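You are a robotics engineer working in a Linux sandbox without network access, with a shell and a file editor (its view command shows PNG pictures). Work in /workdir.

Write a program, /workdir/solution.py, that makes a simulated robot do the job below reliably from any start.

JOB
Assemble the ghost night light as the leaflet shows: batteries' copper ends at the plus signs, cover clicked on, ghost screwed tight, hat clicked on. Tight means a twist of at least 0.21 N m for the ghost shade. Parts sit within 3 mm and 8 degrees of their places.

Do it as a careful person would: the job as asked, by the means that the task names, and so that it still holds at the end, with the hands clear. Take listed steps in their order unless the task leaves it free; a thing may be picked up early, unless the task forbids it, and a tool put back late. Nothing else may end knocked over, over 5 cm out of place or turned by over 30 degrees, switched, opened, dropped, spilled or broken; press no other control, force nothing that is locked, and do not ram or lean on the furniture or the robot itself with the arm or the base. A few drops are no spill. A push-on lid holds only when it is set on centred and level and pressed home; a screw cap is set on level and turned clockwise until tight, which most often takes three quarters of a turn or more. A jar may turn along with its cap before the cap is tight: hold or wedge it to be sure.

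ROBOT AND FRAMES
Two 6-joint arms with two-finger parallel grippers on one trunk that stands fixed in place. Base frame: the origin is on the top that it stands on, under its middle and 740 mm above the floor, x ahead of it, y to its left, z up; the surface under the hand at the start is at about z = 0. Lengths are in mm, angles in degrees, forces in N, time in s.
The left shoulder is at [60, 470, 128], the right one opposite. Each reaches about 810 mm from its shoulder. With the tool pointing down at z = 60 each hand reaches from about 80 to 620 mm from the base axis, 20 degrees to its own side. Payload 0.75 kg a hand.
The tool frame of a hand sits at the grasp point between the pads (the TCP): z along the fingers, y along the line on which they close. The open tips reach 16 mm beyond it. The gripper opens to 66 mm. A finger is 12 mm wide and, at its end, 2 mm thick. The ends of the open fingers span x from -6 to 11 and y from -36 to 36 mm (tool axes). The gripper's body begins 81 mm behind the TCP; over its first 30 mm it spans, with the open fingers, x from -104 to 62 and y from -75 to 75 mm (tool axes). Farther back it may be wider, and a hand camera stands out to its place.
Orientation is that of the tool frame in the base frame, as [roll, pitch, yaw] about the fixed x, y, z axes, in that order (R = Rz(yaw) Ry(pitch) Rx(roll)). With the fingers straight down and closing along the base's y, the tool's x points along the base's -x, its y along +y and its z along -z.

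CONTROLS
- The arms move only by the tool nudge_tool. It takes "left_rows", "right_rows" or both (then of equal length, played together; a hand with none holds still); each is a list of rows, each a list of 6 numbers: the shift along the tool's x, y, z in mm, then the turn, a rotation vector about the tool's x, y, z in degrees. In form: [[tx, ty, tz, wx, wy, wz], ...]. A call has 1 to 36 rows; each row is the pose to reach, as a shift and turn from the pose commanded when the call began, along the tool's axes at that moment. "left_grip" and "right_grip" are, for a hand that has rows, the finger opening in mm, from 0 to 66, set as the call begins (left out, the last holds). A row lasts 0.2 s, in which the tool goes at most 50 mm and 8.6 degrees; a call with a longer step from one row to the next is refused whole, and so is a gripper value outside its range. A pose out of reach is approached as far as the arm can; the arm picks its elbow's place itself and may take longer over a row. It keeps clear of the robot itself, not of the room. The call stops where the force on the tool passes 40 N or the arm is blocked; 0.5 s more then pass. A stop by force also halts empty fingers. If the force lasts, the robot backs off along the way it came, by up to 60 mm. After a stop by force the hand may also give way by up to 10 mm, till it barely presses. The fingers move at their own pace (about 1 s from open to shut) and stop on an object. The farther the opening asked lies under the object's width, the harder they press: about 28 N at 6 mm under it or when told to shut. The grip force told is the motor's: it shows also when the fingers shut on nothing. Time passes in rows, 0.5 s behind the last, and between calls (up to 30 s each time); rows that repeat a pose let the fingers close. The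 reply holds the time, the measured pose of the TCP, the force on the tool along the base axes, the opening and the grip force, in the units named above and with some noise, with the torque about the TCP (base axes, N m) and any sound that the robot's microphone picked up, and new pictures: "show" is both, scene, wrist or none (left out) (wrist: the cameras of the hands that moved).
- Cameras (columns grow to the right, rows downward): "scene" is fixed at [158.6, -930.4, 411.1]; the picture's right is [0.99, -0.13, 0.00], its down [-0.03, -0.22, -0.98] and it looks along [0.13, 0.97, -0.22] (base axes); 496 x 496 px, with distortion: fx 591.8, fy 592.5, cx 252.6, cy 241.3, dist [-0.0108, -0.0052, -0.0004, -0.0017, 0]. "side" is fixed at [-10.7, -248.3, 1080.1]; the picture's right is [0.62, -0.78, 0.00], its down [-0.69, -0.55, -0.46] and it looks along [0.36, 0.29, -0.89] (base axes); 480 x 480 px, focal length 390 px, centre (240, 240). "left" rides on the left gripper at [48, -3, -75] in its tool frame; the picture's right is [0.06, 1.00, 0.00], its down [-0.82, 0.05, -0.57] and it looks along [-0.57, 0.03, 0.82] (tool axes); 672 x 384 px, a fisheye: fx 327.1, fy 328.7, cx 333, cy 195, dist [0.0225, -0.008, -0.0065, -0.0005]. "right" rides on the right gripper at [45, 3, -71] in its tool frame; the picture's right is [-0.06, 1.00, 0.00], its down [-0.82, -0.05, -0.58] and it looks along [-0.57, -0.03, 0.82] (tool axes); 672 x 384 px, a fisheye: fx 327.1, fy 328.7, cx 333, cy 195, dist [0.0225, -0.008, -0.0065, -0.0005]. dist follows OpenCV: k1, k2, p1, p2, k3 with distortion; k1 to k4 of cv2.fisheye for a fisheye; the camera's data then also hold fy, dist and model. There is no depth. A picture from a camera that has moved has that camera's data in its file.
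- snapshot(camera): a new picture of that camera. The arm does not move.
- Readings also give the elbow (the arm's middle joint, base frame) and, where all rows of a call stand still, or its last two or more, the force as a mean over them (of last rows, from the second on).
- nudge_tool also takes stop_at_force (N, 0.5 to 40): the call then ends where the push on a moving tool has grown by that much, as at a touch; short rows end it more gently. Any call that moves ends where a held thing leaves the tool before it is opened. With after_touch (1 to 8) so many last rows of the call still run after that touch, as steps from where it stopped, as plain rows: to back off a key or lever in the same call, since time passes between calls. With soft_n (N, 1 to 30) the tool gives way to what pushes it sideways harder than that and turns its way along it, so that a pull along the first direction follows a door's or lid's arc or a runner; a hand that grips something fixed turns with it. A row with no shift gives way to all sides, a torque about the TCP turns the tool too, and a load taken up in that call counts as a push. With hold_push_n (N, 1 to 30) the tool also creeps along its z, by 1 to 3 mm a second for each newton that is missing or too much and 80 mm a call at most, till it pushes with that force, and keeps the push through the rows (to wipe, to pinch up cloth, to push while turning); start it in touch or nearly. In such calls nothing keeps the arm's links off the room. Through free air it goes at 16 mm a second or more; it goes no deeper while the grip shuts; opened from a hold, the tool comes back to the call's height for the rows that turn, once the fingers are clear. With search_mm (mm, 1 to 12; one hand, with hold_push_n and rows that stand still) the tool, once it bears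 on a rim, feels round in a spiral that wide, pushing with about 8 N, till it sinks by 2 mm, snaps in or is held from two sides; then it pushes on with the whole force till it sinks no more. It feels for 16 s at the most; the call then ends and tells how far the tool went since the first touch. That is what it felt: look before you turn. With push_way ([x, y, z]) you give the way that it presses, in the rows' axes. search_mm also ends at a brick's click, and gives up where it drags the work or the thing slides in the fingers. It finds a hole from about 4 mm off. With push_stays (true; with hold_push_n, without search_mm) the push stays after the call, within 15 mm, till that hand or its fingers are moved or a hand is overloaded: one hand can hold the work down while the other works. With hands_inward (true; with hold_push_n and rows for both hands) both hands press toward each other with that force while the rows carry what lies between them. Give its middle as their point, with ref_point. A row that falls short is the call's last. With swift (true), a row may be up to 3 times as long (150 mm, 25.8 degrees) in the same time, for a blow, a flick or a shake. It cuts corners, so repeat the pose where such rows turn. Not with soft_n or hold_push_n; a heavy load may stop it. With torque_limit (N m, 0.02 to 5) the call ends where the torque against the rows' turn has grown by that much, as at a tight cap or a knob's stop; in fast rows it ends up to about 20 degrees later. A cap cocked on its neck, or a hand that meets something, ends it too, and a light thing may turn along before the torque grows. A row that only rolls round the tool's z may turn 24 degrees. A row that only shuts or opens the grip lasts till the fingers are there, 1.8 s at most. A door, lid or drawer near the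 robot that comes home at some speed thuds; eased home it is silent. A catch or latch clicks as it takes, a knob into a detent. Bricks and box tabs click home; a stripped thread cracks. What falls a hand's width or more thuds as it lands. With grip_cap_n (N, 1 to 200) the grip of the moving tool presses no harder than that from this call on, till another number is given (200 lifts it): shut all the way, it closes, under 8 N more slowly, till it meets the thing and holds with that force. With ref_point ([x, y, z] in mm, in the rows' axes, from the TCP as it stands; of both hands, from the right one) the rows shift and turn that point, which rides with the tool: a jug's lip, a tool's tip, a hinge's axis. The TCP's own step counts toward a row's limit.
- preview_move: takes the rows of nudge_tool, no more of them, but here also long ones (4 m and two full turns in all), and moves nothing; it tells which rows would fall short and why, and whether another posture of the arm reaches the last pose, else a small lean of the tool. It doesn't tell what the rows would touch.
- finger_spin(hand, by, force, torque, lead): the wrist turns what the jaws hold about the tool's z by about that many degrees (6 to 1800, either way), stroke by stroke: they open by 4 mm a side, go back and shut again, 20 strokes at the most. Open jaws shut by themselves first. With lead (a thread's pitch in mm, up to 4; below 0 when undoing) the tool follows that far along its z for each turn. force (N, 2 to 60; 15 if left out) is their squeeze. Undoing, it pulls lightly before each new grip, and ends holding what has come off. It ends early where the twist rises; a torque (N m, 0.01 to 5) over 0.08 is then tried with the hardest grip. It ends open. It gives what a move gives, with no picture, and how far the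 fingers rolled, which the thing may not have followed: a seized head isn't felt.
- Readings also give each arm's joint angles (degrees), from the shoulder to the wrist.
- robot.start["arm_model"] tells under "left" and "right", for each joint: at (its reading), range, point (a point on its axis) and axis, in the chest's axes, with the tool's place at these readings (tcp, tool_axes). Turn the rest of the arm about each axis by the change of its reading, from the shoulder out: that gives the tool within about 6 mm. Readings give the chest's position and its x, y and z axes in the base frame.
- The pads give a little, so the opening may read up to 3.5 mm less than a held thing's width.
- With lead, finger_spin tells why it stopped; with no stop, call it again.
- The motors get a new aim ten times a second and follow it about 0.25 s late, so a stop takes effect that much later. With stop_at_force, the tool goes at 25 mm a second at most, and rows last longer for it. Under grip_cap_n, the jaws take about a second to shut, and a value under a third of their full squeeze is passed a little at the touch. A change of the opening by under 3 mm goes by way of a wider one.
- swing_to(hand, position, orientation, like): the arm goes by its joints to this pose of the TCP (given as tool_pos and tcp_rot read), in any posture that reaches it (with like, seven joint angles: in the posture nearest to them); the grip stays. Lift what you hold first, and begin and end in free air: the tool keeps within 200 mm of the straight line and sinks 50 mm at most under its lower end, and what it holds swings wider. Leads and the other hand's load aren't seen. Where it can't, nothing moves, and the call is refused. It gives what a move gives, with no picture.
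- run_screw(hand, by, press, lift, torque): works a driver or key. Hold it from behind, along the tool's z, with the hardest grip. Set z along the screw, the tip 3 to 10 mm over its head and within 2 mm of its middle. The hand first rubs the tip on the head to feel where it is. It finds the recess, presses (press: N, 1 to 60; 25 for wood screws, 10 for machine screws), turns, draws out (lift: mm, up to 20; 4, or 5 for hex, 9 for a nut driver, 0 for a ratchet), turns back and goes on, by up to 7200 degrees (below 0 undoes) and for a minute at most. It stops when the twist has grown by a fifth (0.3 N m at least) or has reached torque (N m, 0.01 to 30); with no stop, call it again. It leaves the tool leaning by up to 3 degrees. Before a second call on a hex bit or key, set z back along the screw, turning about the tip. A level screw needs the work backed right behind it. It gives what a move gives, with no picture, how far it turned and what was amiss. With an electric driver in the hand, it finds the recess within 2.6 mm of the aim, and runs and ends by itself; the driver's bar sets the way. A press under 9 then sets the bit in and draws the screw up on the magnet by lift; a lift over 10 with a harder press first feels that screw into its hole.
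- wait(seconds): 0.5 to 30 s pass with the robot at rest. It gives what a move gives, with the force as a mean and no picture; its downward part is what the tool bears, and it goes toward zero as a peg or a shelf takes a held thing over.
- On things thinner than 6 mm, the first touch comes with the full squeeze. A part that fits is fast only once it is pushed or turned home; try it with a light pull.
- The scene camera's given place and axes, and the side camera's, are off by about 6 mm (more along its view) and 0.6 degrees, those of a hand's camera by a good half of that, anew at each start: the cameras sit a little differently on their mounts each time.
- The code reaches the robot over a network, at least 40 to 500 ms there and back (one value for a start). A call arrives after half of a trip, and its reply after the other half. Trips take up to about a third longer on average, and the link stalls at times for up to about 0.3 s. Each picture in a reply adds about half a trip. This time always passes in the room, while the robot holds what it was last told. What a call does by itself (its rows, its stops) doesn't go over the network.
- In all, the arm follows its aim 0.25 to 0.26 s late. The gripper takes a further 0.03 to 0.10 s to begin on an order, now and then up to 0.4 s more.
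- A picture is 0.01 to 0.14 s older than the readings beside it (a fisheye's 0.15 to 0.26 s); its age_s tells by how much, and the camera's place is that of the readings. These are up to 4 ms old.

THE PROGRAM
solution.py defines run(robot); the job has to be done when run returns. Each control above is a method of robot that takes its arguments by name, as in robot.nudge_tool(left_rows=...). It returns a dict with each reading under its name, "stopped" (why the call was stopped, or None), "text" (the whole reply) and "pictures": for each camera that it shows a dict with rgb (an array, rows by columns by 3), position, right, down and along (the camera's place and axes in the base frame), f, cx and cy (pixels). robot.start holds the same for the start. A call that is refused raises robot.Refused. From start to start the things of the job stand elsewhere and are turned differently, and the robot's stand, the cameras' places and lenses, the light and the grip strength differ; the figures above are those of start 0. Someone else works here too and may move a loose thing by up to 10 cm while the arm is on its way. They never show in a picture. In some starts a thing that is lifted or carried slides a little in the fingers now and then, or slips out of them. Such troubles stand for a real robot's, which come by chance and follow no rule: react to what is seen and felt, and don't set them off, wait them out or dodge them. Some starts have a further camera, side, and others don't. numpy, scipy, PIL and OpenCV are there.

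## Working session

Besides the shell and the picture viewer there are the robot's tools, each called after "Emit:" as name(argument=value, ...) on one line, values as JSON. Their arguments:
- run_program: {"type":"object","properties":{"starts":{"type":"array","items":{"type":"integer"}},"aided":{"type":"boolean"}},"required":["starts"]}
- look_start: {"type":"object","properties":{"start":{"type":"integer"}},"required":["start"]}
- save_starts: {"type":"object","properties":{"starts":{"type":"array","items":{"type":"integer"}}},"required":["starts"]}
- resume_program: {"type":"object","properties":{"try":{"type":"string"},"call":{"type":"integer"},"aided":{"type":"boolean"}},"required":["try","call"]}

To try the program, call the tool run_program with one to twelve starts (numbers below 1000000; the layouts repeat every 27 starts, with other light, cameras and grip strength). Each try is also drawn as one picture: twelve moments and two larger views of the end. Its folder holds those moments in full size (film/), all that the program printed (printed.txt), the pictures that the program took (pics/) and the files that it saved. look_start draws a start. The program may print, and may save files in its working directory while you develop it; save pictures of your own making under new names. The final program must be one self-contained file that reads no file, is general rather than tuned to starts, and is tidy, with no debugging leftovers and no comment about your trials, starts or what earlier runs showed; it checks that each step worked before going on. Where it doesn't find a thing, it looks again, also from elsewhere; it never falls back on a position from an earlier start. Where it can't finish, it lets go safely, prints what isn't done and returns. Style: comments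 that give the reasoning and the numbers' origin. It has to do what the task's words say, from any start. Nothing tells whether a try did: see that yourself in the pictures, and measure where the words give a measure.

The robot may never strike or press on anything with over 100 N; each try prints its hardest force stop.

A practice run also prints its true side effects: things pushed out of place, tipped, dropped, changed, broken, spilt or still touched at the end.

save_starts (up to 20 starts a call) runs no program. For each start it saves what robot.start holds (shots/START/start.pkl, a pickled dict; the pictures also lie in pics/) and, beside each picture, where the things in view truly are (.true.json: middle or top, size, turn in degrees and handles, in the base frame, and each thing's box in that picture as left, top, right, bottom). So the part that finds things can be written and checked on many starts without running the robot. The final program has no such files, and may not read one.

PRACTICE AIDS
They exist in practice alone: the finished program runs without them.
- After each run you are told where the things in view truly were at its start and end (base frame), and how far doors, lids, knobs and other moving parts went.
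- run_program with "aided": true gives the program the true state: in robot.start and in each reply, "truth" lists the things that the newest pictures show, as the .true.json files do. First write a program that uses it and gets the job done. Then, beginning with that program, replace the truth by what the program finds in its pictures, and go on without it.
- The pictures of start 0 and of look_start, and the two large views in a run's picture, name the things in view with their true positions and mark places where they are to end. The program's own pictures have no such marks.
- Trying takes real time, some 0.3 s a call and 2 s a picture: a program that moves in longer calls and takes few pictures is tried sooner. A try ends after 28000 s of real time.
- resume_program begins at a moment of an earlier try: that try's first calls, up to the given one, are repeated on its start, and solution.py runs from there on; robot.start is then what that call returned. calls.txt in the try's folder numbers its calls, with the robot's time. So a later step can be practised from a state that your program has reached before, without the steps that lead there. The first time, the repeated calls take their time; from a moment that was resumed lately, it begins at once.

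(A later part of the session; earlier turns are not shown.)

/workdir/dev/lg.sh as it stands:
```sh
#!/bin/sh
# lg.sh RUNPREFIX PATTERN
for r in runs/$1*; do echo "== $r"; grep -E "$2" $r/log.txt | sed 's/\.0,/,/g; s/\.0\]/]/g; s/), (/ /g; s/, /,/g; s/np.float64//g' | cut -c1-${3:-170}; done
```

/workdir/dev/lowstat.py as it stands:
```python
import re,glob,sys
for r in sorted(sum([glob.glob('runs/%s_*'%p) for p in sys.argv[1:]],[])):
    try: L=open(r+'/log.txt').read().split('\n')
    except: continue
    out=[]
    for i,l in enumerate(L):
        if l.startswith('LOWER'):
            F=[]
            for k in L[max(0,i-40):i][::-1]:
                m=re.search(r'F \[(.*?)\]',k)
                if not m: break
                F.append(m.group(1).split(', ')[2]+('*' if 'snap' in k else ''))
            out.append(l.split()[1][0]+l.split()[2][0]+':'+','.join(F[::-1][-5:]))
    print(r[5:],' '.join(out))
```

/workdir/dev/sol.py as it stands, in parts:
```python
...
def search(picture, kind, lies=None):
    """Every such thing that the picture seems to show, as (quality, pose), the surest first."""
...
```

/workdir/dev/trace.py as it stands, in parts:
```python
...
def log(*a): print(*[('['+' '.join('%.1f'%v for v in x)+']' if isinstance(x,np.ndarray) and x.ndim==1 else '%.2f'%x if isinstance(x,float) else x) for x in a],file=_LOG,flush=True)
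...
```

```bash
cd /workdir && dev/lg.sh 027 'TROUBLE|GAVE|twist True|LOCATE|MOVED|pop' 130; ./py dev/lowstat.py 027
```

```text
== runs/027_start1
TROUBLE in close_cover the cover didn't snap on
TROUBLE in close_cover the cover didn't snap on
TROUBLE in close_cover the cover didn't snap on
TROUBLE in close_cover the cover didn't snap on
TROUBLE in close_cover the cover didn't snap on
TROUBLE in close_cover the cover didn't snap on
TROUBLE in close_cover the cover didn't snap on
TROUBLE in close_cover the cover didn't snap on
== runs/027_start11
MOVED #108 bulb cover [463,282,11] -173.00 0
TROUBLE in fetch the cover isn't where it was
LOCATE cover [477.7 282.3 -3.8 -0.2 -0.1 7.1]
TROUBLE in close_cover the cover didn't snap on
twist True (45,1.25,0.265) [] [([362,182,36],-90,0 [362,182,82],83,0)]
twist True (45,1.25,0.18) [] [([362,182,36],-90,0 [362,182,82],82,0)]
== runs/027_start14
TROUBLE in close_cover the cover didn't snap on
  #223 t330 nudge [0.0 -0.1 2.0 0.0 -0.0 0]  @ [361.9 177.3 106.1] F [1,-2,11] Mz 0.03 g 51.90  {'heard': 'pop'}
twist True (45,1.25,0.265) [] [([362,182,36],-90,0 [362,182,82],-120,0)]
twist True (45,1.25,0.18) [] [([362,182,36],-90,0 [362,182,82],-121,0)]
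== runs/027_start15
MOVED #75 green battery [153,235,7] 103.00 172
TROUBLE in fetch the battery isn't where it was
LOCATE battery [351.9 172.2 7.2 6.1 6.1 -88.3]
MOVED #109 night light base [388,184,64] -90.00 17
TROUBLE in insert_battery the battery didn't snap in
LOCATE battery [153.7 234.2 5.4 1.4 -1.0 102]
  #283 t443 nudge [0.0 -0.0 2.4 0.0 -0.0 -144] {'torque_limit': 0.15} @ [360.7 182.4 105] F [-4,5,11] Mz 0.01 g 50.70  {'heard': '
twist False (216,6,0.15) ['pop'] [([362,182,36],-90,0 [362,182,88],41,0)]
twist False (216,6,0.15) ['pop'] [([362,182,37],-90,1 [362,183,87],-72,1)]
twist True (45,1.25,0.265) [] [([362,182,36],-90,0 [362,182,82],-92,0)]
twist True (45,1.25,0.18) [] [([362,182,36],-90,0 [362,182,82],-93,0)]
== runs/027_start16
TROUBLE in close_cover the cover didn't snap on
twist True (45,1.25,0.265) [] [([362,182,36],-90,0 [361,183,82],176,0)]
twist True (45,1.25,0.18) [] [([361,182,36],-90,0 [361,183,82],175,0)]
== runs/027_start17
MOVED #110 bulb cover [456,428,11] 113.00 0
TROUBLE in fetch the cover isn't where it was
LOCATE cover [458.2 435.1 0.6 0.3 0.6 24.5]
  #219 t316 nudge [-0.0 0.0 2.4 -0.0 0.0 -144] {'torque_limit': 0.15} @ [360.0 183.4 100.7] F [-8,10,11] Mz 0.01 g 51.80  {'heard'
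twist False (216,6,0.15) ['pop'] [([362,182,37],-90,1 [361,181,85],-97,1)]
twist False ((106.57619394460278),6,0.15) ['pop'] [([362,182,36],-90,0 [362,182,83],157,0)]
twist True (45,1.25,0.265) [] [([362,182,36],-90,0 [362,182,82],98,0)]
twist True (45,1.25,0.18) [] [([362,182,36],-90,0 [362,182,82],97,0)]
== runs/027_start18
TROUBLE in close_cover the cover didn't snap on
twist True (45,1.25,0.265) [] [([362,182,36],-90,0 [362,183,82],-164,0)]
twist True (45,1.25,0.18) [] [([362,182,36],-90,0 [361,182,82],-165,0)]
== runs/027_start19
  #214 t347 nudge [-0.0 0.0 2.4 0.0 0.0 -144] {'torque_limit': 0.15} @ [360.7 186.1 103.6] F [-2,6,15] Mz 0.05 g 50.80  {'heard': 
twist False (216,6,0.15) ['pop'] [([362,182,37],-90,1 [362,181,85],-45,1)]
twist False ((106.95295020082096),6,0.15) ['pop'] [([362,182,36],-90,0 [362,182,83],-151,0)]
twist True (45,1.25,0.265) [] [([362,182,36],-90,0 [362,182,82],147,0)]
twist True (45,1.25,0.18) [] [([362,182,36],-90,0 [362,182,82],146,0)]
== runs/027_start20
MOVED #109 bulb cover [486,402,11] -73.00 0
TROUBLE in fetch the cover isn't where it was
LOCATE cover [484.9 405.1 -0.8 -0.4 0.4 17.5]
TROUBLE in close_cover stopped in row 12 (left hand): the held thing left the tool; the commanded pose is now the measured one
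MOVED #130 bulb cover [458,358,11] -33.00 0
LOCATE cover [457.3 359.4 -0.9 -0.6 -0.1 57.2]
TROUBLE in inspect the ghost doesn't sit right in the fingers
MOVED #200 ghost shade [463,-50,27] -135.00 95
TROUBLE in locate no loose ghost is to be seen
== runs/027_start6
TROUBLE in close_cover the cover didn't snap on
twist True (45,1.25,0.265) [] [([360,182,36],-90,0 [360,182,83],122,0)]
twist True (45,1.25,0.18) [] [([360,182,37],-89,0 [360,182,83],121,0)]
  #311 t428 nudge [0.0 5.3 0.3 -0.4 -0.1 -0.2]  @ [363.2 185.6 141.8] F [-9,-1,7] Mz 0.13 g 44.40  {'heard': 'pop'}
== runs/027_start7
  #222 t347 nudge [-0.0 0.0 2.4 -0.0 -0.0 -144] {'torque_limit': 0.15} @ [363.7 236.8 97.4] F [-8,4,8] Mz 0.11 g 51.20  {'heard': 
twist False (216,6,0.15) ['pop'] [([362,232,36],-90,0 [362,232,84],159,0)]
twist False ((107.51788705802244),6,0.15) ['pop'] [([362,233,36],-91,0 [362,233,83],53,0)]
twist True (45,1.25,0.265) [] [([362,233,36],-90,0 [362,233,82],-14,0)]
twist True (45,1.25,0.18) [] [([362,232,36],-90,0 [362,232,82],-15,0)]
== runs/027_start9
TROUBLE in insert_battery the battery didn't snap in
LOCATE battery [421.8 41.1 5.0 2.1 -2.8 72.4]
  #252 t335 nudge [0.0 0.0 2.4 0.0 0.0 -144] {'torque_limit': 0.15} @ [362.8 184.0 112.7] F [1,0,19] Mz 0.16 g 50.30  {'heard': 'p
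twist False (216,6,0.15) ['pop'] [([362,182,38],-90,2 [361,181,89],151,2)]
twist False (216,6,0.15) ['pop'] [([362,182,36],-90,0 [362,183,87],37,0)]
twist True (45,1.25,0.265) [] [([362,182,36],-90,0 [362,182,82],15,0)]
twist True (45,1.25,0.18) [] [([362,182,36],-90,0 [362,182,82],15,0)]
027_start1 bT:15,15,15,17*,5 bT:8,10,10,11*,6 cF:10,15,17,21,0 cF:9,13,18,21,1 cF:8,13,16,20,1 cF:12,16,17,20,4 cF:9,15,16,20,3 cF:13,14,17,21,2 cF:9,13,17,21,2 cF:11,12,14,19,2
027_start11 bT:10,12,12,13*,4 bT:8,11,11,12*,5 cF:10,13,14,20,2 cT:1,2,4,8*,4 gF:6,5,6,5,5 hT:6,6,7,8*,7
027_start14 bT:6,9,12,12*,6 bT:10,11,12,15*,4 cF:10,18,17,22,2 cT:6,6,7,8*,7 gF:11,14,16,20,-2 hT:5,4,6,4*,6
027_start15 bT:9,10,10,11*,2 bF:13,16,19,21,3 bT:12,13,16,13*,7 cT:4,6,12,10*,2 gF:2,1,5,5,5 hT:5,5,5,8*,5
027_start16 bT:6,11,9,11*,3 bT:8,9,10,9*,6 cF:7,11,16,20,2 cT:5,5,8,13*,5 gF:12,14,13,19,-2 hT:15,6,5,9*,5
027_start17 bT:9,11,10,13*,3 bT:9,10,12,12*,5 cT:5,6,6,8*,3 gF:9,13,18,20,-2 hT:8,-2,3,6*,6
027_start18 bT:8,10,10,10*,5 bT:6,12,11,11*,5 cF:9,14,19,22,2 cT:5,5,7,13*,1 gF:5,5,8,8,0 hT:7,6,6,7*,7
027_start19 bT:8,10,11,11*,4 bT:8,11,12,14*,7 cT:7,9,12,13*,1 gF:2,2,5,8,6 hT:6,5,7,8*,5
027_start20 bT:14,16,17,16*,4 bT:13,14,13,13*,4 cT:6,6,9,15*,1
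027_start6 bT:14,13,14,17*,3 bT:9,11,10,13*,5 cF:9,12,17,20,1 cT:9,11,13,11*,5 gF:-4,1,4,7,4 hT:7,9,8,9*,2
027_start7 bT:11,14,16,15*,2 bT:8,10,11,12*,5 cT:7,6,8,13*,1 gF:6,6,6,7,7 hT:6,3,5,8*,2
027_start9 bF:14,14,18,22,3 bT:8,11,8,10*,5 bT:9,10,11,13*,5 cT:5,6,6,8*,5 gF:5,6,9,13,0 hT:6,6,6,8*,6
```

```bash
cd /workdir && for s in 14 9; do echo == $s; grep -m1 -B14 -A5 "pop" runs/027_start$s/log.txt | grep -v "^base" | sed 's/nudge //; s/np.float64//g' | cut -c1-175; done; grep -c pop runs/02[16]_*/log.txt | tr '\n' ' '
```

```text
== 14
  #209 t313 [-0.3 0.4 2.0 -0.1 -0.1 0.2]  @ [360.8 178.2 123.0] F [8, -7, 1] Mz 0.10 g 51.90  
  #210 t314 [0.3 0.4 2.0 -0.1 0.1 -0.0]  @ [361.3 178.6 122.9] F [6, -6, 1] Mz -0.02 g 51.90  
  #211 t315 [0.4 -0.1 2.0 -0.0 0.1 -0.1]  @ [360.8 179.0 120.9] F [9, -9, 4] Mz 0.01 g 51.90  
  #212 t316 [0.0 -0.0 2.0 -0.0 -0.0 -0.1]  @ [360.8 178.9 120.7] F [8, -6, 3] Mz 0.03 g 51.90  
  #213 t318 [0.1 0.0 2.0 -0.0 0.0 0.0]  @ [361.2 178.5 120.2] F [7, -7, 4] Mz 0.05 g 51.90  
  #214 t319 [0.6 0.0 2.0 -0.0 0.1 0.0]  @ [360.7 178.9 117.7] F [6, -6, 4] Mz 0.03 g 51.90  
  #215 t320 [0.2 0.1 2.0 -0.0 0.0 0.0]  @ [360.8 178.8 116.7] F [6, -8, 3] Mz 0.02 g 51.90  
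  #216 t321 [0.4 0.1 2.0 -0.0 0.1 -0.0]  @ [360.1 179.8 114.1] F [7, -8, 4] Mz 0.04 g 51.90  
  #217 t322 [-0.4 -0.1 2.0 -0.0 -0.1 -0.0]  @ [360.6 179.2 113.6] F [5, -5, 5] Mz 0.04 g 51.90  
  #218 t324 [-1.2 0.2 2.1 0.2 1.3 0.0]  @ [359.6 181.1 111.3] F [-12, 12, -5] Mz 0.02 g 51.90  
  #219 t325 [-2.8 -0.2 2.0 0.2 0.2 0.3]  @ [360.9 179.9 109.2] F [-12, 12, -4] Mz 0.06 g 51.90  
  #220 t326 [0.0 -0.1 2.0 0.0 -0.0 0.0]  @ [361.2 179.6 108.8] F [-6, 7, 1] Mz 0.05 g 51.90  
  #221 t327 [0.0 -0.1 2.0 0.0 -0.0 0.0]  @ [361.5 178.2 106.6] F [-6, 7, 2] Mz 0.02 g 51.90  
  #222 t328 [0.0 -0.1 2.0 0.0 -0.0 0.0]  @ [361.8 177.7 106.4] F [-1, 1, 6] Mz 0.04 g 51.90  
  #223 t330 [0.0 -0.1 2.0 0.0 -0.0 0.0]  @ [361.9 177.3 106.1] F [1, -2, 11] Mz 0.03 g 51.90  {'heard': 'pop'}
  #224 t331 [0.0 -0.1 2.0 -0.0 -0.0 0.0]  @ [361.9 177.3 106.0] F [-1, 0, 14] Mz 0.03 g 51.90  
  #225 t332 [0.0 -0.1 2.0 -0.0 -0.0 0.0]  @ [361.9 177.3 105.9] F [0, 0, 16] Mz 0.08 g 51.90  
  #226 t333 [0.0 -0.1 2.0 -0.0 -0.0 0.0]  @ [362.0 177.3 105.7] F [0, 0, 20] Mz 0.04 g 51.90  
  #227 t335 [-0.1 0.4 -10.3 -0.0 -0.0 -0.0]  @ [361.6 177.5 106.2] F [-10, 9, -2] Mz 0.02 g 51.90  
LOWER ghost False [0.1 -0.9 1.5 0.0 -0.4 0.1] [([363.0, 182.0, 91.0], -130.0, 1), ([362.0, 182.0, 15.0], -90.0, 0)]
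== 9
  #238 t305 [-0.1 0.1 -4.0 0.0 -0.0 -0.0]  @ [364.1 182.2 112.7] F [-8, 7, -6] Mz 0.02 g 66.00  
  #239 t306 [-0.2 0.1 -4.0 0.0 -0.1 -0.1]  @ [364.3 182.0 115.7] F [-7, 7, -6] Mz -0.02 g 66.00  
  #240 t308 [0.6 2.9 -60.9 -0.0 0.0 0.0]  @ [365.7 180.5 167.7] F [-1, 1, -8] Mz 0.00 g 66.00  
  #241 t314 [2.4 -1.9 20.6 0.7 1.2 -165.1]  @ [363.8 180.6 158.4] F [8, -9, 4] Mz 0.03 g 66.00  
spot 52 GHOST [0.8 -0.3 0.9 0.2 0.1 -0.2] z 42.85 m 0.79 s 1.00 
  #243 t316 [-1.9 -0.3 28.2 0.0 1.1 -0.3]  @ [362.8 183.2 129.6] F [8, -8, 3] Mz 0.01 g 66.00  
spot 53 GHOST [-0.2 0.1 0.2 0.3 0.3 0.2] z 43.08 m 0.73 s 1.00 
  #245 t317 [-0.1 -0.0 22.0 -0.1 -0.0 0.3]  @ [364.0 182.8 116.3] F [2, -3, 6] Mz 0.05 g 66.00  
spot 54 GHOST [0.4 -0.2 0.8 0.1 0.0 -0.2] z 43.84 m 0.71 s 1.00 
  #247 t319 [-1.1 0.0 0.0 -0.0 -0.3 0.4]  @ [364.0 184.0 115.4] F [2, -2, 4] Mz 0.05 g 66.00  
  #248 t320 [1.5 1.0 0.0 -0.3 0.4 -0.1]  @ [363.6 183.2 115.2] F [2, -3, 5] Mz -0.01 g 66.00  
  #249 t321 [1.0 0.3 0.0 -0.1 0.3 -0.1]  @ [363.9 182.4 115.0] F [1, -1, 4] Mz 0.04 g 66.00  
  #250 t323 [0.0 -0.0 0.0 0.0 -0.0 0.0] {'left_grip': 0.0} @ [364.1 182.0 114.8] F [-2, 3, 4] Mz 0.00 g 50.20  
  #251 t324 [-0.1 0.1 6.0 0.0 -0.0 0.0]  @ [364.3 182.1 114.3] F [4, -3, 19] Mz 0.02 g 50.20  
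  #252 t335 [0.0 0.0 2.4 0.0 0.0 -144.0] {'torque_limit': 0.15} @ [362.8 184.0 112.7] F [1, 0, 19] Mz 0.16 g 50.30  {'heard': 'pop'}
  #253 t336 [0.0 0.0 -0.0 0.0 -0.0 -1.6]  @ [362.9 184.2 112.5] F [-4, 5, 18] Mz -0.05 g 50.20  
twist False (216, 6, 0.15) ['pop'] [([362.0, 182.0, 38.0], -90.0, 2), ([361.0, 181.0, 89.0], 151.0, 2)]
  #254 t343 [-0.0 0.0 1.3 0.0 0.0 114.7] {'torque_limit': 0.15} @ [365.0 183.3 109.9] F [2, -1, 10] Mz 0.09 g 50.20  
  #255 t344 [-0.0 -0.0 -0.0 0.0 -0.0 -1.0]  @ [364.9 183.1 109.8] F [0, 1, 10] Mz 0.00 g 50.20  
twist False (216, 6, 0.15) ['pop'] [([362.0, 182.0, 36.0], -90.0, 0), ([362.0, 183.0, 87.0], 37.0, 0)]
runs/021_start23/log.txt:0 runs/021_start3/log.txt:0 runs/021_start5/log.txt:0 runs/026_start1/log.txt:0 runs/026_start10/log.txt:0 runs/026_start11/log.txt:0 runs/026_start12/log.txt:0 runs/026_start13/log.txt:0 runs/026_start2/log.txt:0 runs/026_start4/log.txt:0 runs/026_start6/log.txt:2 runs/026_start8/log.txt:0 runs/026_start9/log.txt:0 
```

```bash
cd /workdir && f() { grep -m1 -B$2 -A$3 "pop" runs/027_start$1/log.txt | grep -v "^base" | sed 's/nudge //; s/np.float64//g; s/-0\.0/0/g; s/0\.0 /0 /g' | cut -c1-165; }; for s in 7 15 17 19; do echo == $s; f $s 5 0; done; echo; f 6 8 3
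```

```text
== 7
  #217 t328 [0.3 -0.4 0 0.1 0.1 1.0]  @ [365.5 236.6 100.4] F [-6, 4, 0] Mz 0.08 g 65.60  
  #218 t329 [-0.7 0 0 0 -0.2 0.0]  @ [365.6 236.6 100.4] F [-2, 1, 1] Mz 0.13 g 65.60  
  #219 t330 [-0.8 0.1 0 0 -0.2 -0.2]  @ [365.6 236.7 100.3] F [0, 0, 3] Mz 0.03 g 65.60  
  #220 t332 [0 0 0 0 0 0] {'left_grip': 0.0} @ [364.3 235.5 100.1] F [-2, -1, 2] Mz 08 g 51.20  
  #221 t334 [0.2 0 6.0 0 0 0]  @ [364.6 235.2 99.9] F [-4, 2, 10] Mz 0.06 g 51.20  
  #222 t347 [0 0 2.4 0 0 -144.0] {'torque_limit': 0.15} @ [363.7 236.8 97.4] F [-8, 4, 8] Mz 0.11 g 51.20  {'heard': 'pop'}
== 15
  #278 t427 [-0.5 0 0 0 -0.1 -0.3]  @ [360.1 182.6 108.9] F [3, -3, 5] Mz 01 g 65.90  
  #279 t428 [2.2 1.1 0 -0.3 0.6 -0.2]  @ [360.8 180.5 107.9] F [2, -3, 5] Mz 08 g 65.90  
  #280 t429 [0 0.6 0 -0.2 0 0.0]  @ [360.3 180.2 107.7] F [0, 0, 4] Mz 07 g 65.90  
  #281 t431 [0 0 0 0 0 0.0] {'left_grip': 0.0} @ [360.1 180.1 107.7] F [-2, 3, 3] Mz 0.03 g 50.30  
  #282 t432 [-0.1 -0.3 6.0 0 0 0.0]  @ [360.2 179.9 107.6] F [4, -3, 14] Mz -0.10 g 50.30  
  #283 t443 [0 0 2.4 0 0 -144.0] {'torque_limit': 0.15} @ [360.7 182.4 105.0] F [-4, 5, 11] Mz 0.01 g 50.70  {'heard': 'pop'}
== 17
  #214 t297 [0.6 -0.5 0 0.1 0.1 0.8]  @ [358.5 181.7 102.8] F [-8, 7, 0] Mz 0.04 g 65.90  
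  #215 t298 [0.4 -0.4 0 0.1 0.1 0.1]  @ [358.6 181.6 102.9] F [-9, 8, -1] Mz 0.01 g 65.90  
  #216 t299 [0.3 -0.4 0 0.1 0.1 0]  @ [360.8 180.9 103.0] F [-1, 1, 2] Mz 0.01 g 65.90  
  #217 t301 [0 0 0 0 0 0.0] {'left_grip': 0.0} @ [360.8 180.6 102.8] F [1, -2, 6] Mz 0.00 g 52.20  
  #218 t302 [-0.3 -0.3 6.0 0 0 0.0]  @ [361.2 180.2 102.6] F [1, -1, 15] Mz 02 g 52.20  
  #219 t316 [0 0 2.4 0 0 -144.0] {'torque_limit': 0.15} @ [360 183.4 100.7] F [-8, 10, 11] Mz 0.01 g 51.80  {'heard': 'pop'}
== 19
  #209 t329 [0 0 0 0 0 31.4]  @ [359.7 185.1 106.6] F [-2, 1, 2] Mz 07 g 66.00  
  #210 t330 [1.8 -0.1 0 0 0.3 3.1]  @ [359.9 184.8 106.1] F [-11, 9, -2] Mz 0.07 g 66.00  
  #211 t331 [1.4 -0.2 0 0 0.3 1.2]  @ [360.7 183.9 105.9] F [-10, 9, 0] Mz 0.00 g 66.00  
  #212 t334 [0 0 0 0 0 0.0] {'left_grip': 0.0} @ [361.4 182.8 105.6] F [-8, 8, 0] Mz 02 g 50.80  
  #213 t335 [-0.1 -0.4 6.0 0 0 0.0]  @ [362.0 182.3 105.4] F [2, -1, 14] Mz 09 g 50.80  
  #214 t347 [0 0 2.4 0 0 -144.0] {'torque_limit': 0.15} @ [360.7 186.1 103.6] F [-2, 6, 15] Mz 0.05 g 50.80  {'heard': 'pop'}

  #304 t420 [0.4 -0.4 2.0 0.1 0.1 0.1]  @ [363.7 185.4 146.0] F [2, -1, 7] Mz 0.00 g 26.70  
  #305 t421 [0 0.3 2.0 -0.1 0 -0.2]  @ [364.2 185.4 145.7] F [3, -2, 9] Mz 0.02 g 26.70  
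  #306 t422 [0.2 0 2.0 0 0.1 0.1]  @ [364.4 185.7 142.8] F [3, -3, 8] Mz 0.05 g 26.70  
  #307 t423 [-0.1 -0.1 2.0 0 0 0]  @ [364.4 186.2 140.3] F [5, -4, 9] Mz 01 g 26.70  {'heard': 'snap'}
  #308 t424 [0.1 0.1 -2.7 0 0 0]  @ [364.4 186.3 140.3] F [-1, 1, 2] Mz 03 g 26.70  
LOWER hat True [0.4 0.6 0.5 0.2 0.2 0.0] [([360.0, 183.0, 146.0], -123.0, 0), ([360.0, 182.0, 15.0], -90.0, 0)]
  #309 t426 [0 0 0 0 0 0] {'left_grip': 46.0} @ [360.3 181.8 140.6] F [-2, -3, 4] Mz 0.02 g 45.00  
  #310 t427 [0.7 6.1 0.3 -0.6 0.1 -0.2]  @ [360.5 182.8 140.9] F [-6, -2, 2] Mz 0.06 g 44.70  
  #311 t428 [0 5.3 0.3 -0.4 -0.1 -0.2]  @ [363.2 185.6 141.8] F [-9, -1, 7] Mz 0.13 g 44.40  {'heard': 'pop'}
  #312 t429 [-0.3 1.3 0 -0.4 -0.1 -0.2]  @ [365.2 187.1 142.5] F [-4, -5, 10] Mz 0.09 g 44.70  
  #313 t430 [-0.1 -1.1 0 0.3 0 -0.3]  @ [365.7 187.5 142.7] F [-4, -2, 8] Mz 0.02 g 44.70  
  #314 t431 [0.1 -1.5 -4.0 0.5 0 0.1]  @ [365.5 188.2 142.8] F [-9, 2, 0] Mz 0.00 g 45.00  
```

```bash
cd /workdir && cat > dev/twstat.py <<'E'
import re,glob,sys
for r in sorted(sum([glob.glob('runs/%s_*'%p) for p in sys.argv[1:]],[])):
    try: L=[l for l in open(r+'/log.txt') if l.startswith('  #')]
    except: continue
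    out=''
    def P(l): return [float(v) for v in re.search(r'@ \[(.*?)\]',l).group(1).split()]
    def F(l): return re.search(r'F \[(.*?)\]',l).group(1).split(', ')[2]
    for i,l in enumerate(L):
        if "'left_grip': 0.0" in l: g=i
        if 'torque_limit' in l:
            if g: out+=' | g%s %s>%s'%(re.search(r' g ([\d.]+)',L[g]).group(1)[:-1],F(L[g]),F(L[i-1]));p=P(L[g]);g=0
            q=P(l);out+=' %s(%.1f)%s%s'%(F(l),((q[0]-p[0])**2+(q[1]-p[1])**2)**.5,'S'*('stopped' in l),'POP'*('pop' in l))
    if out: print(r[5:].replace('start',''),out)
E
./py dev/twstat.py 021 026 027
```

```text
021_23  | g50.9 2>15 14(4.0) 9(1.8) | g51.7 4>18 10(2.7) 11(1.3) | g52.4 4>17 8(2.1) -1(2.5)S -1(2.6)S
021_3  | g52.1 2>19 9(3.6) 13(0.6) | g52.7 2>14 7(3.0) 10(0.9) | g52.1 0>12 10(1.7) 0(1.9)S 1(2.0)S
021_5  | g51.2 7>19 13(1.6) 13(2.4) | g50.8 3>18 14(5.7) 16(3.3) 10(3.1) | g50.8 2>17 13(0.3) 0(0.3)S 0(0.4)S
026_10  | g51.3 1>17 8(1.5) 10(0.7) | g50.2 0>16 12(0.4) 13(0.9) | g51.0 2>16 11(0.6) 0(0.6)S 0(0.7)S
026_12  | g50.4 8>17 13(3.0) 18(2.2) | g51.7 2>16 11(3.1) 15(1.6) | g52.5 2>16 5(1.5) 1(2.0)S 0(1.9)S
026_13  | g51.6 6>18 10(1.7) 12(2.0) | g52.3 1>16 5(1.7) 8(1.2) | g51.9 2>15 10(0.1) 4(0.2)S 3(0.5)S
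026_4  | g51.3 4>19 16(0.4) 11(0.6) | g51.0 1>16 11(2.7) 14(1.7) | g51.4 -1>17 11(0.8) 1(0.6)S 1(0.5)S
026_6  | g51.6 3>15 11(1.9) 8(1.3) | g52.8 4>12 6(2.2) 11(1.4) 8(1.1) | g52.8 0>15 12(1.3) -1(1.1)S -2(1.4)SPOP
027_11  | g51.0 5>18 12(0.4) 11(0.6) | g51.0 0>13 11(1.1) 12(1.2) | g52.4 3>17 12(0.4) -1(0.5)S 0(0.6)S
027_14  | g50.3 0>10 12(2.5) 0(1.9) | g49.9 1>12 18(3.2) 9(2.8) | g49.9 0>15 16(1.9) 2(3.0)S 0(3.0)S
027_15  | g50.3 3>14 11(2.4)POP 12(1.8) | g51.1 4>13 10(3.0) 6(2.2) | g52.3 2>14 14(0.3) -1(0.3)S -2(0.3)S
027_16  | g50.0 1>17 12(3.2) 13(0.9) | g51.8 3>16 11(0.4) 11(1.1) | g51.8 0>17 15(1.1) 0(1.3)S 1(1.5)S
027_17  | g52.2 0>14 9(1.8) 8(1.6) | g52.2 6>15 11(2.9)POP 7(1.9) | g51.4 -1>17 15(1.5) -1(1.1)S 1(1.0)S
027_18  | g50.9 6>17 13(2.0) 10(1.2) | g50.6 1>12 11(3.0) 9(1.8) | g52.0 0>16 7(0.9) 0(1.4)S 1(1.1)S
027_19  | g50.2 5>16 12(2.3) 15(1.1) | g50.8 0>14 15(3.4)POP 7(2.3) | g51.8 2>17 16(0.3) -1(0.6)S 1(0.7)S
027_6  | g51.6 7>15 12(2.7) 16(0.9) | g52.2 0>12 10(1.1) 4(1.3) | g52.2 3>14 6(0.2) 0(0.2)S -1(0.2)S
027_7  | g52.0 5>19 16(2.0) 9(0.4) | g51.2 2>10 8(1.4)POP 6(0.2) | g51.2 0>15 16(1.2) 2(1.4)S 3(1.6)S
027_9  | g50.2 4>19 19(2.4)POP 10(1.6) | g50.2 0>13 16(3.4) 5(2.2) | g50.2 6>18 16(2.1) 1(2.9)S 1(2.9)S
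```

```bash
cd /workdir && grep -m1 -B8 -A5 "twist True" runs/027_start19/log.txt | sed 's/nudge //; s/np.float64//g; s/-0\.0 /0 /g; s/ 0\.0 / 0 /g' | cut -c1-150; grep -n "CHECKED cover" -A200 runs/027_start{9,15,19,7,17}/log.txt | grep -A1 "LOWER ghost" | cut -c1-110
```

```text
  #224 t368 [0 0 0 0 0 -0.0] {'left_grip': 0.0} @ [360.7 183.5 102.6] F [-3, 3, 2] Mz -0.03 g 51.80  
  #225 t370 [0 -0.4 6.0 0 0 -0.0]  @ [361.0 183.4 102.4] F [3, -2, 17] Mz -0.07 g 51.80  
  #226 t378 [0 0 0.5 0 0.0 45.0] {'torque_limit': 0.265} @ [360.4 183.4 101.9] F [2, -2, 16] Mz -0.01 g 51.80  
  #227 t379 [0.0 0 0 0 0.0 -1.0]  @ [360.4 183.4 101.9] F [-4, 4, 12] Mz -0.13 g 51.80  
twist False (45, 1.25, 0.265) [] [([362.0, 182.0, 36.0], -90.0, 0), ([362.0, 182.0, 82.0], 164.0, 0)]
  #228 t380 [-0.1 -0.1 2.0 0 0.0 0.0]  @ [360.4 183.4 101.9] F [-2, 2, 15] Mz -0.16 g 51.80  
  #229 t387 [0.0 0 0.5 0 0.0 45.0] {'torque_limit': 0.265} @ [360.1 183.7 101.7] F [-2, 2, -1] Mz -0.13 g 51.80 stopped in row 16 (left hand): the tor
  #230 t388 [-0.7 -1.5 8.3 -0.1 0 -0.7]  @ [360.1 183.7 101.6] F [3, -4, 16] Mz -0.29 g 51.80  
twist True (45, 1.25, 0.265) [] [([362.0, 182.0, 36.0], -90.0, 0), ([362.0, 182.0, 82.0], 147.0, 0)]
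  #231 t390 [0.0 0 0.5 0 0 45.0] {'torque_limit': 0.18} @ [360.1 183.8 101.7] F [-2, 3, 1] Mz -0.18 g 51.80 stopped in row 4 (left hand): the torque g
  #232 t391 [-0.6 -1.5 8.3 -0.2 -0.2 -0.5]  @ [360.0 183.8 101.6] F [4, -2, 16] Mz -0.33 g 51.80  
twist True (45, 1.25, 0.18) [] [([362.0, 182.0, 36.0], -90.0, 0), ([362.0, 182.0, 82.0], 146.0, 0)]
  #233 t393 [0.5 0.2 -8.0 0 0 0.0]  @ [359.9 184.1 101.8] F [-11, 10, -4] Mz -0.06 g 51.80  
  #234 t394 [0.0 0 0.0 0 0 0.0] {'left_grip': 66.0} @ [360.3 183.7 102.3] F [-8, 8, -2] Mz -0.02 g 65.70  
runs/027_start9/log.txt-271-LOWER ghost False [-1.1 -0.2 1.0 0.1 -0.2 -0.0] [([361.0, 182.0, 90.0], 5.0, 0), (
runs/027_start9/log.txt-272-  #235 t302 nudge [-0.0 0.0 0.0 -0.0 -0.0 0.0] {'left_grip': 66.0} @ [364.1 181.9 
--
runs/027_start15/log.txt-296-LOWER ghost False [-0.2 0.2 -0.1 -0.2 -0.5 0.3] [([361.0, 184.0, 90.0], -104.0, 0
runs/027_start15/log.txt-297-  #263 t404 nudge [-0.0 0.0 0.0 -0.0 -0.0 -0.0] {'left_grip': 66.0} @ [360.1 182.
--
runs/027_start19/log.txt-214-LOWER ghost False [-0.5 -0.3 1.0 -0.5 -0.2 0.2] [([363.0, 182.0, 91.0], 135.0, 1)
runs/027_start19/log.txt-215-  #185 t276 nudge [0.0 -0.0 0.0 -0.0 0.0 -0.0] {'left_grip': 66.0} @ [361.5 184.7
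--
runs/027_start7/log.txt-218-LOWER ghost False [-0.1 0.3 0.9 -1.0 -0.9 0.0] [([359.0, 236.0, 92.0], -21.0, 4), 
runs/027_start7/log.txt-219-  #189 t272 nudge [0.0 0.0 0.0 0.0 -0.0 0.0] {'left_grip': 66.0} @ [358.9 240.7 10
--
runs/027_start17/log.txt-216-LOWER ghost False [-0.3 0.6 1.5 -0.4 -0.7 0.0] [([360.0, 183.0, 90.0], 85.0, 0), 
runs/027_start17/log.txt-217-  #186 t243 nudge [0.0 0.0 0.0 0.0 -0.0 -0.0] {'left_grip': 66.0} @ [355.8 185.3 
```

```bash
cd /workdir && c() { sed 's/nudge //; s/np.float64//g; s/-0\.0 /0 /g; s/\([[ ]\)0\.0 /\10 /g; s/\.0,/,/g' | cut -c1-${1:-150}; }; grep -A400 "FETCHED cover" runs/027_start1/log.txt | grep "FETCHED\|LOWER\|held\|^base" | head -19 | c; echo; grep -A22 "FETCHED ghost" runs/027_start20/log.txt | c
```

```text
FETCHED cover [-2.4 0 -26.0 -1.0 0.1 -165.4] [([442, 400, 11.0], 24, 0)]
base 32 False [0 -0.3 0 0.0 0 0.1] 0.00 0.00
held [-2.9 0.1 -26.0 -1.1 0.2 -168.5] [365.0 184.6 85.9] [([360, 185, 83.0], 177, 1)]
base 33 False [0 -0.3 0 0.0 0 0.1] 0.00 0.00
held [-2.9 0.1 -26.0 -1.2 0.2 -168.5] [367.6 180.1 74.4] [([363, 180, 71.0], -180, 1)]
LOWER cover False [-0.1 -0.5 4.4 0 -0.1 -0.1] [([361, 182, 41.0], 180, 0), ([360, 183, 15.0], -90, 0)]
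base 34 False [0 -0.3 0 0.0 0 0.1] 0.00 0.00
held [-2.7 0.2 -26.3 -0.4 0.7 -78.6] [363.0 183.7 74.7] [([359, 184, 72.0], 90, 2)]
base 35 False [0 -0.3 0 0.0 0 0.1] 0.00 0.00
held [-2.7 0.2 -26.3 -0.4 0.6 -78.6] [366.3 179.9 71.3] [([362, 180, 69.0], 90, 0)]
LOWER cover False [1.0 -1.7 3.4 -0.6 -0.3 -0.1] [([361, 180, 40.0], 90, 1), ([361, 182, 15.0], -90, 0)]
base 36 False [0 -0.3 0 0.0 0 0.1] 0.00 0.00
held [-2.8 0.1 -25.9 0.1 0.3 11.3] [362.8 182.7 74.6] [([358, 183, 72.0], -180, 2)]
base 37 False [0 -0.3 0 0.0 0 0.1] 0.00 0.00
held [-2.8 0.1 -25.9 0 0.3 11.2] [367.4 179.6 71.3] [([363, 180, 68.0], -180, 1)]
LOWER cover False [0 -0.3 4.1 -0.5 -0.2 -0.0] [([361, 182, 41.0], -180, 0), ([361, 183, 15.0], -90, 0)]
base 38 False [0 -0.3 0 0.0 0 0.1] 0.00 0.00
held [-2.7 0.3 -26.0 0.6 0.1 101.2] [362.7 182.7 76.0] [([358, 183, 73.0], 90, 2)]
base 39 False [0 -0.3 0 0.0 0 0.1] 0.00 0.00

FETCHED ghost [-12.3 0 -59.8 5.9 9.5 63.6] [([433, -10, 48.0], 171, 0)]
  #187 t268 [167.9 73.1 -133.2 -0.8 0.6 -3.7]  @ [366.7 177.8 148.1] F [11, -12, 0] Mz 0.03 g 8.60  
spot 52 GHOST [-0.6 -0.2 -0.4 0.1 0.2 -0.0] z 86.37 m 0.36 s 0.63 FAIL
spot 52 GHOST [-0.4 -0.6 -0.6 -0.1 0.2 -4.2] z 86.17 m 0.44 s 0.61 FAIL
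  #189 t273 [-167.2 -82.2 114.1 0.6 -1.8 4.0]  @ [435.1 -10.8 79.4] F [-18, 23, -4] Mz -0.03 g 8.90  
  #190 t274 [2.5 -4.7 15.0 0.5 1.2 -0.1]  @ [433.4 -14.0 65.5] F [-13, 18, -2] Mz -0.01 g 8.90  
  #191 t277 [0 0.0 0 0 0 -0.0] {'left_grip': 66.0} @ [432.2 -15.4 61.3] F [8, -8, 4] Mz -0.01 g 65.80  
  #192 t278 [0.2 1.7 0 -0.5 0.1 -0.2]  @ [433.6 -14.2 63.4] F [-14, 19, -2] Mz -0.05 g 65.80  
  #193 t279 [-0.7 -0.2 -3.9 0.1 0.1 0.3]  @ [431.8 -14.1 64.6] F [-16, 22, -4] Mz 0.03 g 65.80  
  #194 t280 [-1.9 1.1 -3.9 -0.3 -0.3 -0.0]  @ [434.2 -14.2 70.1] F [2, -1, 3] Mz 0.01 g 65.80  
  #195 t281 [-0.4 -0.6 -3.9 0.2 0.1 -0.0]  @ [433.8 -13.8 69.9] F [-10, 15, -5] Mz -0.07 g 65.80  
  #196 t282 [-0.9 -0.6 -3.9 0.1 0 -0.0]  @ [432.9 -13.9 73.2] F [-15, 20, -5] Mz -0.03 g 65.80  
  #197 t283 [-1.4 0.2 -3.9 -0.1 -0.2 0.0]  @ [433.5 -15.1 81.7] F [-14, 18, -4] Mz -0.01 g 65.80  
  #198 t285 [-11.8 -0.6 -52.4 0.2 -3.5 0.0]  @ [433.3 -15.6 111.5] F [-2, 3, -8] Mz -0.01 g 65.80  
TROUBLE in inspect the ghost doesn't sit right in the fingers
  #199 t288 [112.8 -2.6 -103.6 -1.4 19.9 -12.6]  @ [347.9 85.4 193.1] F [16, -18, 5] Mz 0.03 g 65.80  
MOVED #200 ghost shade [463, -50, 27.0] -135.00 95
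  #201 t291 [-2.2 78.6 -20.4 -8.0 6.2 49.7]  @ [393.9 146.0 221.1] F [-12, 12, -10] Mz -0.08 g 65.80  
  #203 t296 [36.7 -19.4 26.2 12.1 -5.3 -79.6]  @ [376.4 186.2 197.7] F [15, -14, 7] Mz -0.06 g 65.80  
  #205 t300 [92.6 -144.2 8.7 -8.1 -0.3 99.9]  @ [264.1 59.3 206.9] F [-8, 17, -9] Mz 0.04 g 65.80  
  #207 t303 [53.5 -68.6 -26.7 3.2 10.0 -19.6]  @ [215.3 124.1 226.8] F [7, -17, 4] Mz -0.06 g 65.80  
  #209 t308 [96.3 94.9 14.0 26.3 4.8 -86.6]  @ [305.1 228.0 242.4] F [-7, 5, -8] Mz 0.06 g 65.80  
  #211 t315 [-24.8 -1.4 10.9 46.4 2.3 -173.3]  @ [326.5 226.2 223.1] F [10, -10, 6] Mz 0.06 g 65.80  
```

```bash
cd /workdir && cat > dev/c.sh <<'E'
#!/bin/sh
sed 's/nudge //; s/np.float64//g; s/-0\.0\([] ]\)/0\1/g; s/\([[ ]\)0\.0\([] ]\)/\10\2/g; s/\([[ ]\)0\.0\([] ]\)/\10\2/g; s/\.0,/,/g; s/, /,/g; s/; the commanded.*//; s/^  #/#/' | cut -c1-${1:-150}
E
chmod +x dev/c.sh; grep -B19 "LOWER cover" runs/027_start1/log.txt | sed -n '22,41p;64,83p' | dev/c.sh 92 | sed 's/ Mz.*//'
```

```text
#154 t207 [2.8 -1.5 17.0 0 0.2 -0.3]  @ [361.4 180.6 75.1] F [7,-7,3]
#155 t208 [0 -1.5 2.0 0.4 0 -0.2]  @ [360.8 181.4 73.5] F [1,-2,0]
#156 t209 [-0.5 -1.0 2.0 0.3 -0.2 0.1]  @ [359.3 180.9 72.6] F [5,-5,3]
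#157 t210 [0.1 0.1 2.0 0 0 0.1]  @ [359.2 180.9 71.5] F [4,-4,2]
#158 t211 [0.1 0.2 2.0 0 0 0.1]  @ [359.8 180.6 71.1] F [3,-4,4]
#159 t212 [0.3 -0.3 2.0 0.1 0.1 0.1]  @ [359.8 180.6 70.2] F [0,0,4]
#160 t213 [0.3 -0.3 2.0 0.1 0.1 -0.2]  @ [360.0 180.4 69.7] F [2,-2,6]
#161 t214 [0.1 -0.2 2.0 0.8 0.9 -0.2]  @ [357.2 182.8 64.4] F [-11,9,-2]
#162 t215 [-1.5 2.3 2.0 -0.1 0.2 0.1]  @ [359.5 182.3 61.8] F [-10,10,-2]
#163 t216 [-1.3 0.4 2.0 -0.1 -0.4 0.1]  @ [358.8 181.1 60.9] F [-8,8,1]
#164 t217 [-0.3 0.9 2.0 -0.2 -0.1 0.1]  @ [360.8 179.2 60.3] F [-3,4,3]
#165 t218 [0.9 -1.0 2.0 0.3 0.3 0.1]  @ [360.8 179.2 58.8] F [0,1,4]
#166 t219 [0.9 -0.9 2.0 0.3 0.2 -0.2]  @ [360.4 179.7 57.3] F [3,-3,5]
#167 t220 [0 0.1 2.0 0 0 0]  @ [360.7 179.4 56.9] F [-1,1,8]
#168 t221 [0 0.1 2.0 0 0 0]  @ [361.1 179.0 56.6] F [1,0,9]
#169 t222 [0 0.1 2.0 0 0 0]  @ [361.4 178.6 56.4] F [0,0,13]
#170 t223 [0 0.1 2.0 0 0 0]  @ [361.2 178.5 56.3] F [3,-2,18]
#171 t224 [0 0.1 2.0 0 0 0]  @ [361.3 178.2 56.2] F [2,-1,21]
#172 t226 [-0.2 -0.3 -10.9 0 0 0]  @ [360.6 179.1 56.5] F [-4,4,1]
LOWER cover False [1.0 -1.7 3.4 -0.6 -0.3 -0.1] [([361,180,40.0],90,1),([361,182,15.0],-90,0
#215 t274 [2.9 -1.9 15.5 0.3 0.1 -0.2]  @ [360.5 181.9 72.1] F [9,-10,0]
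#216 t275 [-1.0 -0.7 2.0 0.2 -0.3 0]  @ [360.0 181.5 72.0] F [7,-8,1]
#217 t276 [-0.6 -0.3 2.0 0.1 -0.2 -0.1]  @ [359.6 180.3 71.6] F [5,-5,2]
#218 t277 [0.4 -0.1 2.0 0 0.1 -0.1]  @ [359.7 180.5 70.8] F [6,-6,3]
#219 t278 [0.3 -0.3 2.0 0.1 0.1 -0.2]  @ [359.8 180.5 70.6] F [3,-2,2]
#220 t279 [0.3 -0.3 2.0 0.1 0.1 0.1]  @ [360.2 180.1 70.4] F [5,-4,4]
#221 t280 [0.6 -0.7 2.0 0.2 0.1 0.1]  @ [359.2 181.4 67.4] F [4,-3,3]
#222 t281 [-0.2 0.2 2.0 0 -0.1 0.1]  @ [359.2 181.0 66.5] F [0,0,4]
#223 t282 [-0.3 0.5 2.0 0.9 0.8 0.1]  @ [357.7 182.5 62.3] F [-11,11,-1]
#224 t283 [-1.1 1.7 2.0 -0.5 -0.3 -0.2]  @ [359.0 181.5 60.2] F [-6,6,1]
#225 t284 [-0.5 0.6 2.0 -0.2 -0.2 0]  @ [359.7 180.4 59.1] F [-6,6,3]
#226 t285 [0.2 -0.1 2.0 0 0 0]  @ [360.2 180.0 58.6] F [-4,4,2]
#227 t286 [0.5 -0.5 2.0 0.1 0.1 0]  @ [361.2 179.3 57.5] F [-1,0,5]
#228 t287 [0.1 0 2.0 0 0 0]  @ [361.5 179.0 56.7] F [2,-3,9]
#229 t288 [0.1 0 2.0 0 0 0]  @ [361.8 178.6 56.6] F [3,-3,12]
#230 t289 [0.1 0 2.0 0 0 0]  @ [362.0 178.4 56.3] F [4,-5,16]
#231 t290 [0.1 0 2.0 0 0 0]  @ [362.0 178.2 56.2] F [4,-3,17]
#232 t291 [0.1 0 2.0 0 0 0]  @ [362.0 177.9 56.0] F [2,-2,20]
#233 t293 [-0.3 -0.2 -9.8 0 0 0]  @ [361.1 178.4 55.9] F [-1,1,4]
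LOWER cover False [1.7 -2.6 3.1 -1.2 -0.7 0.5] [([362,179,40.0],91,2),([361,183,15.0],-90,0)
```

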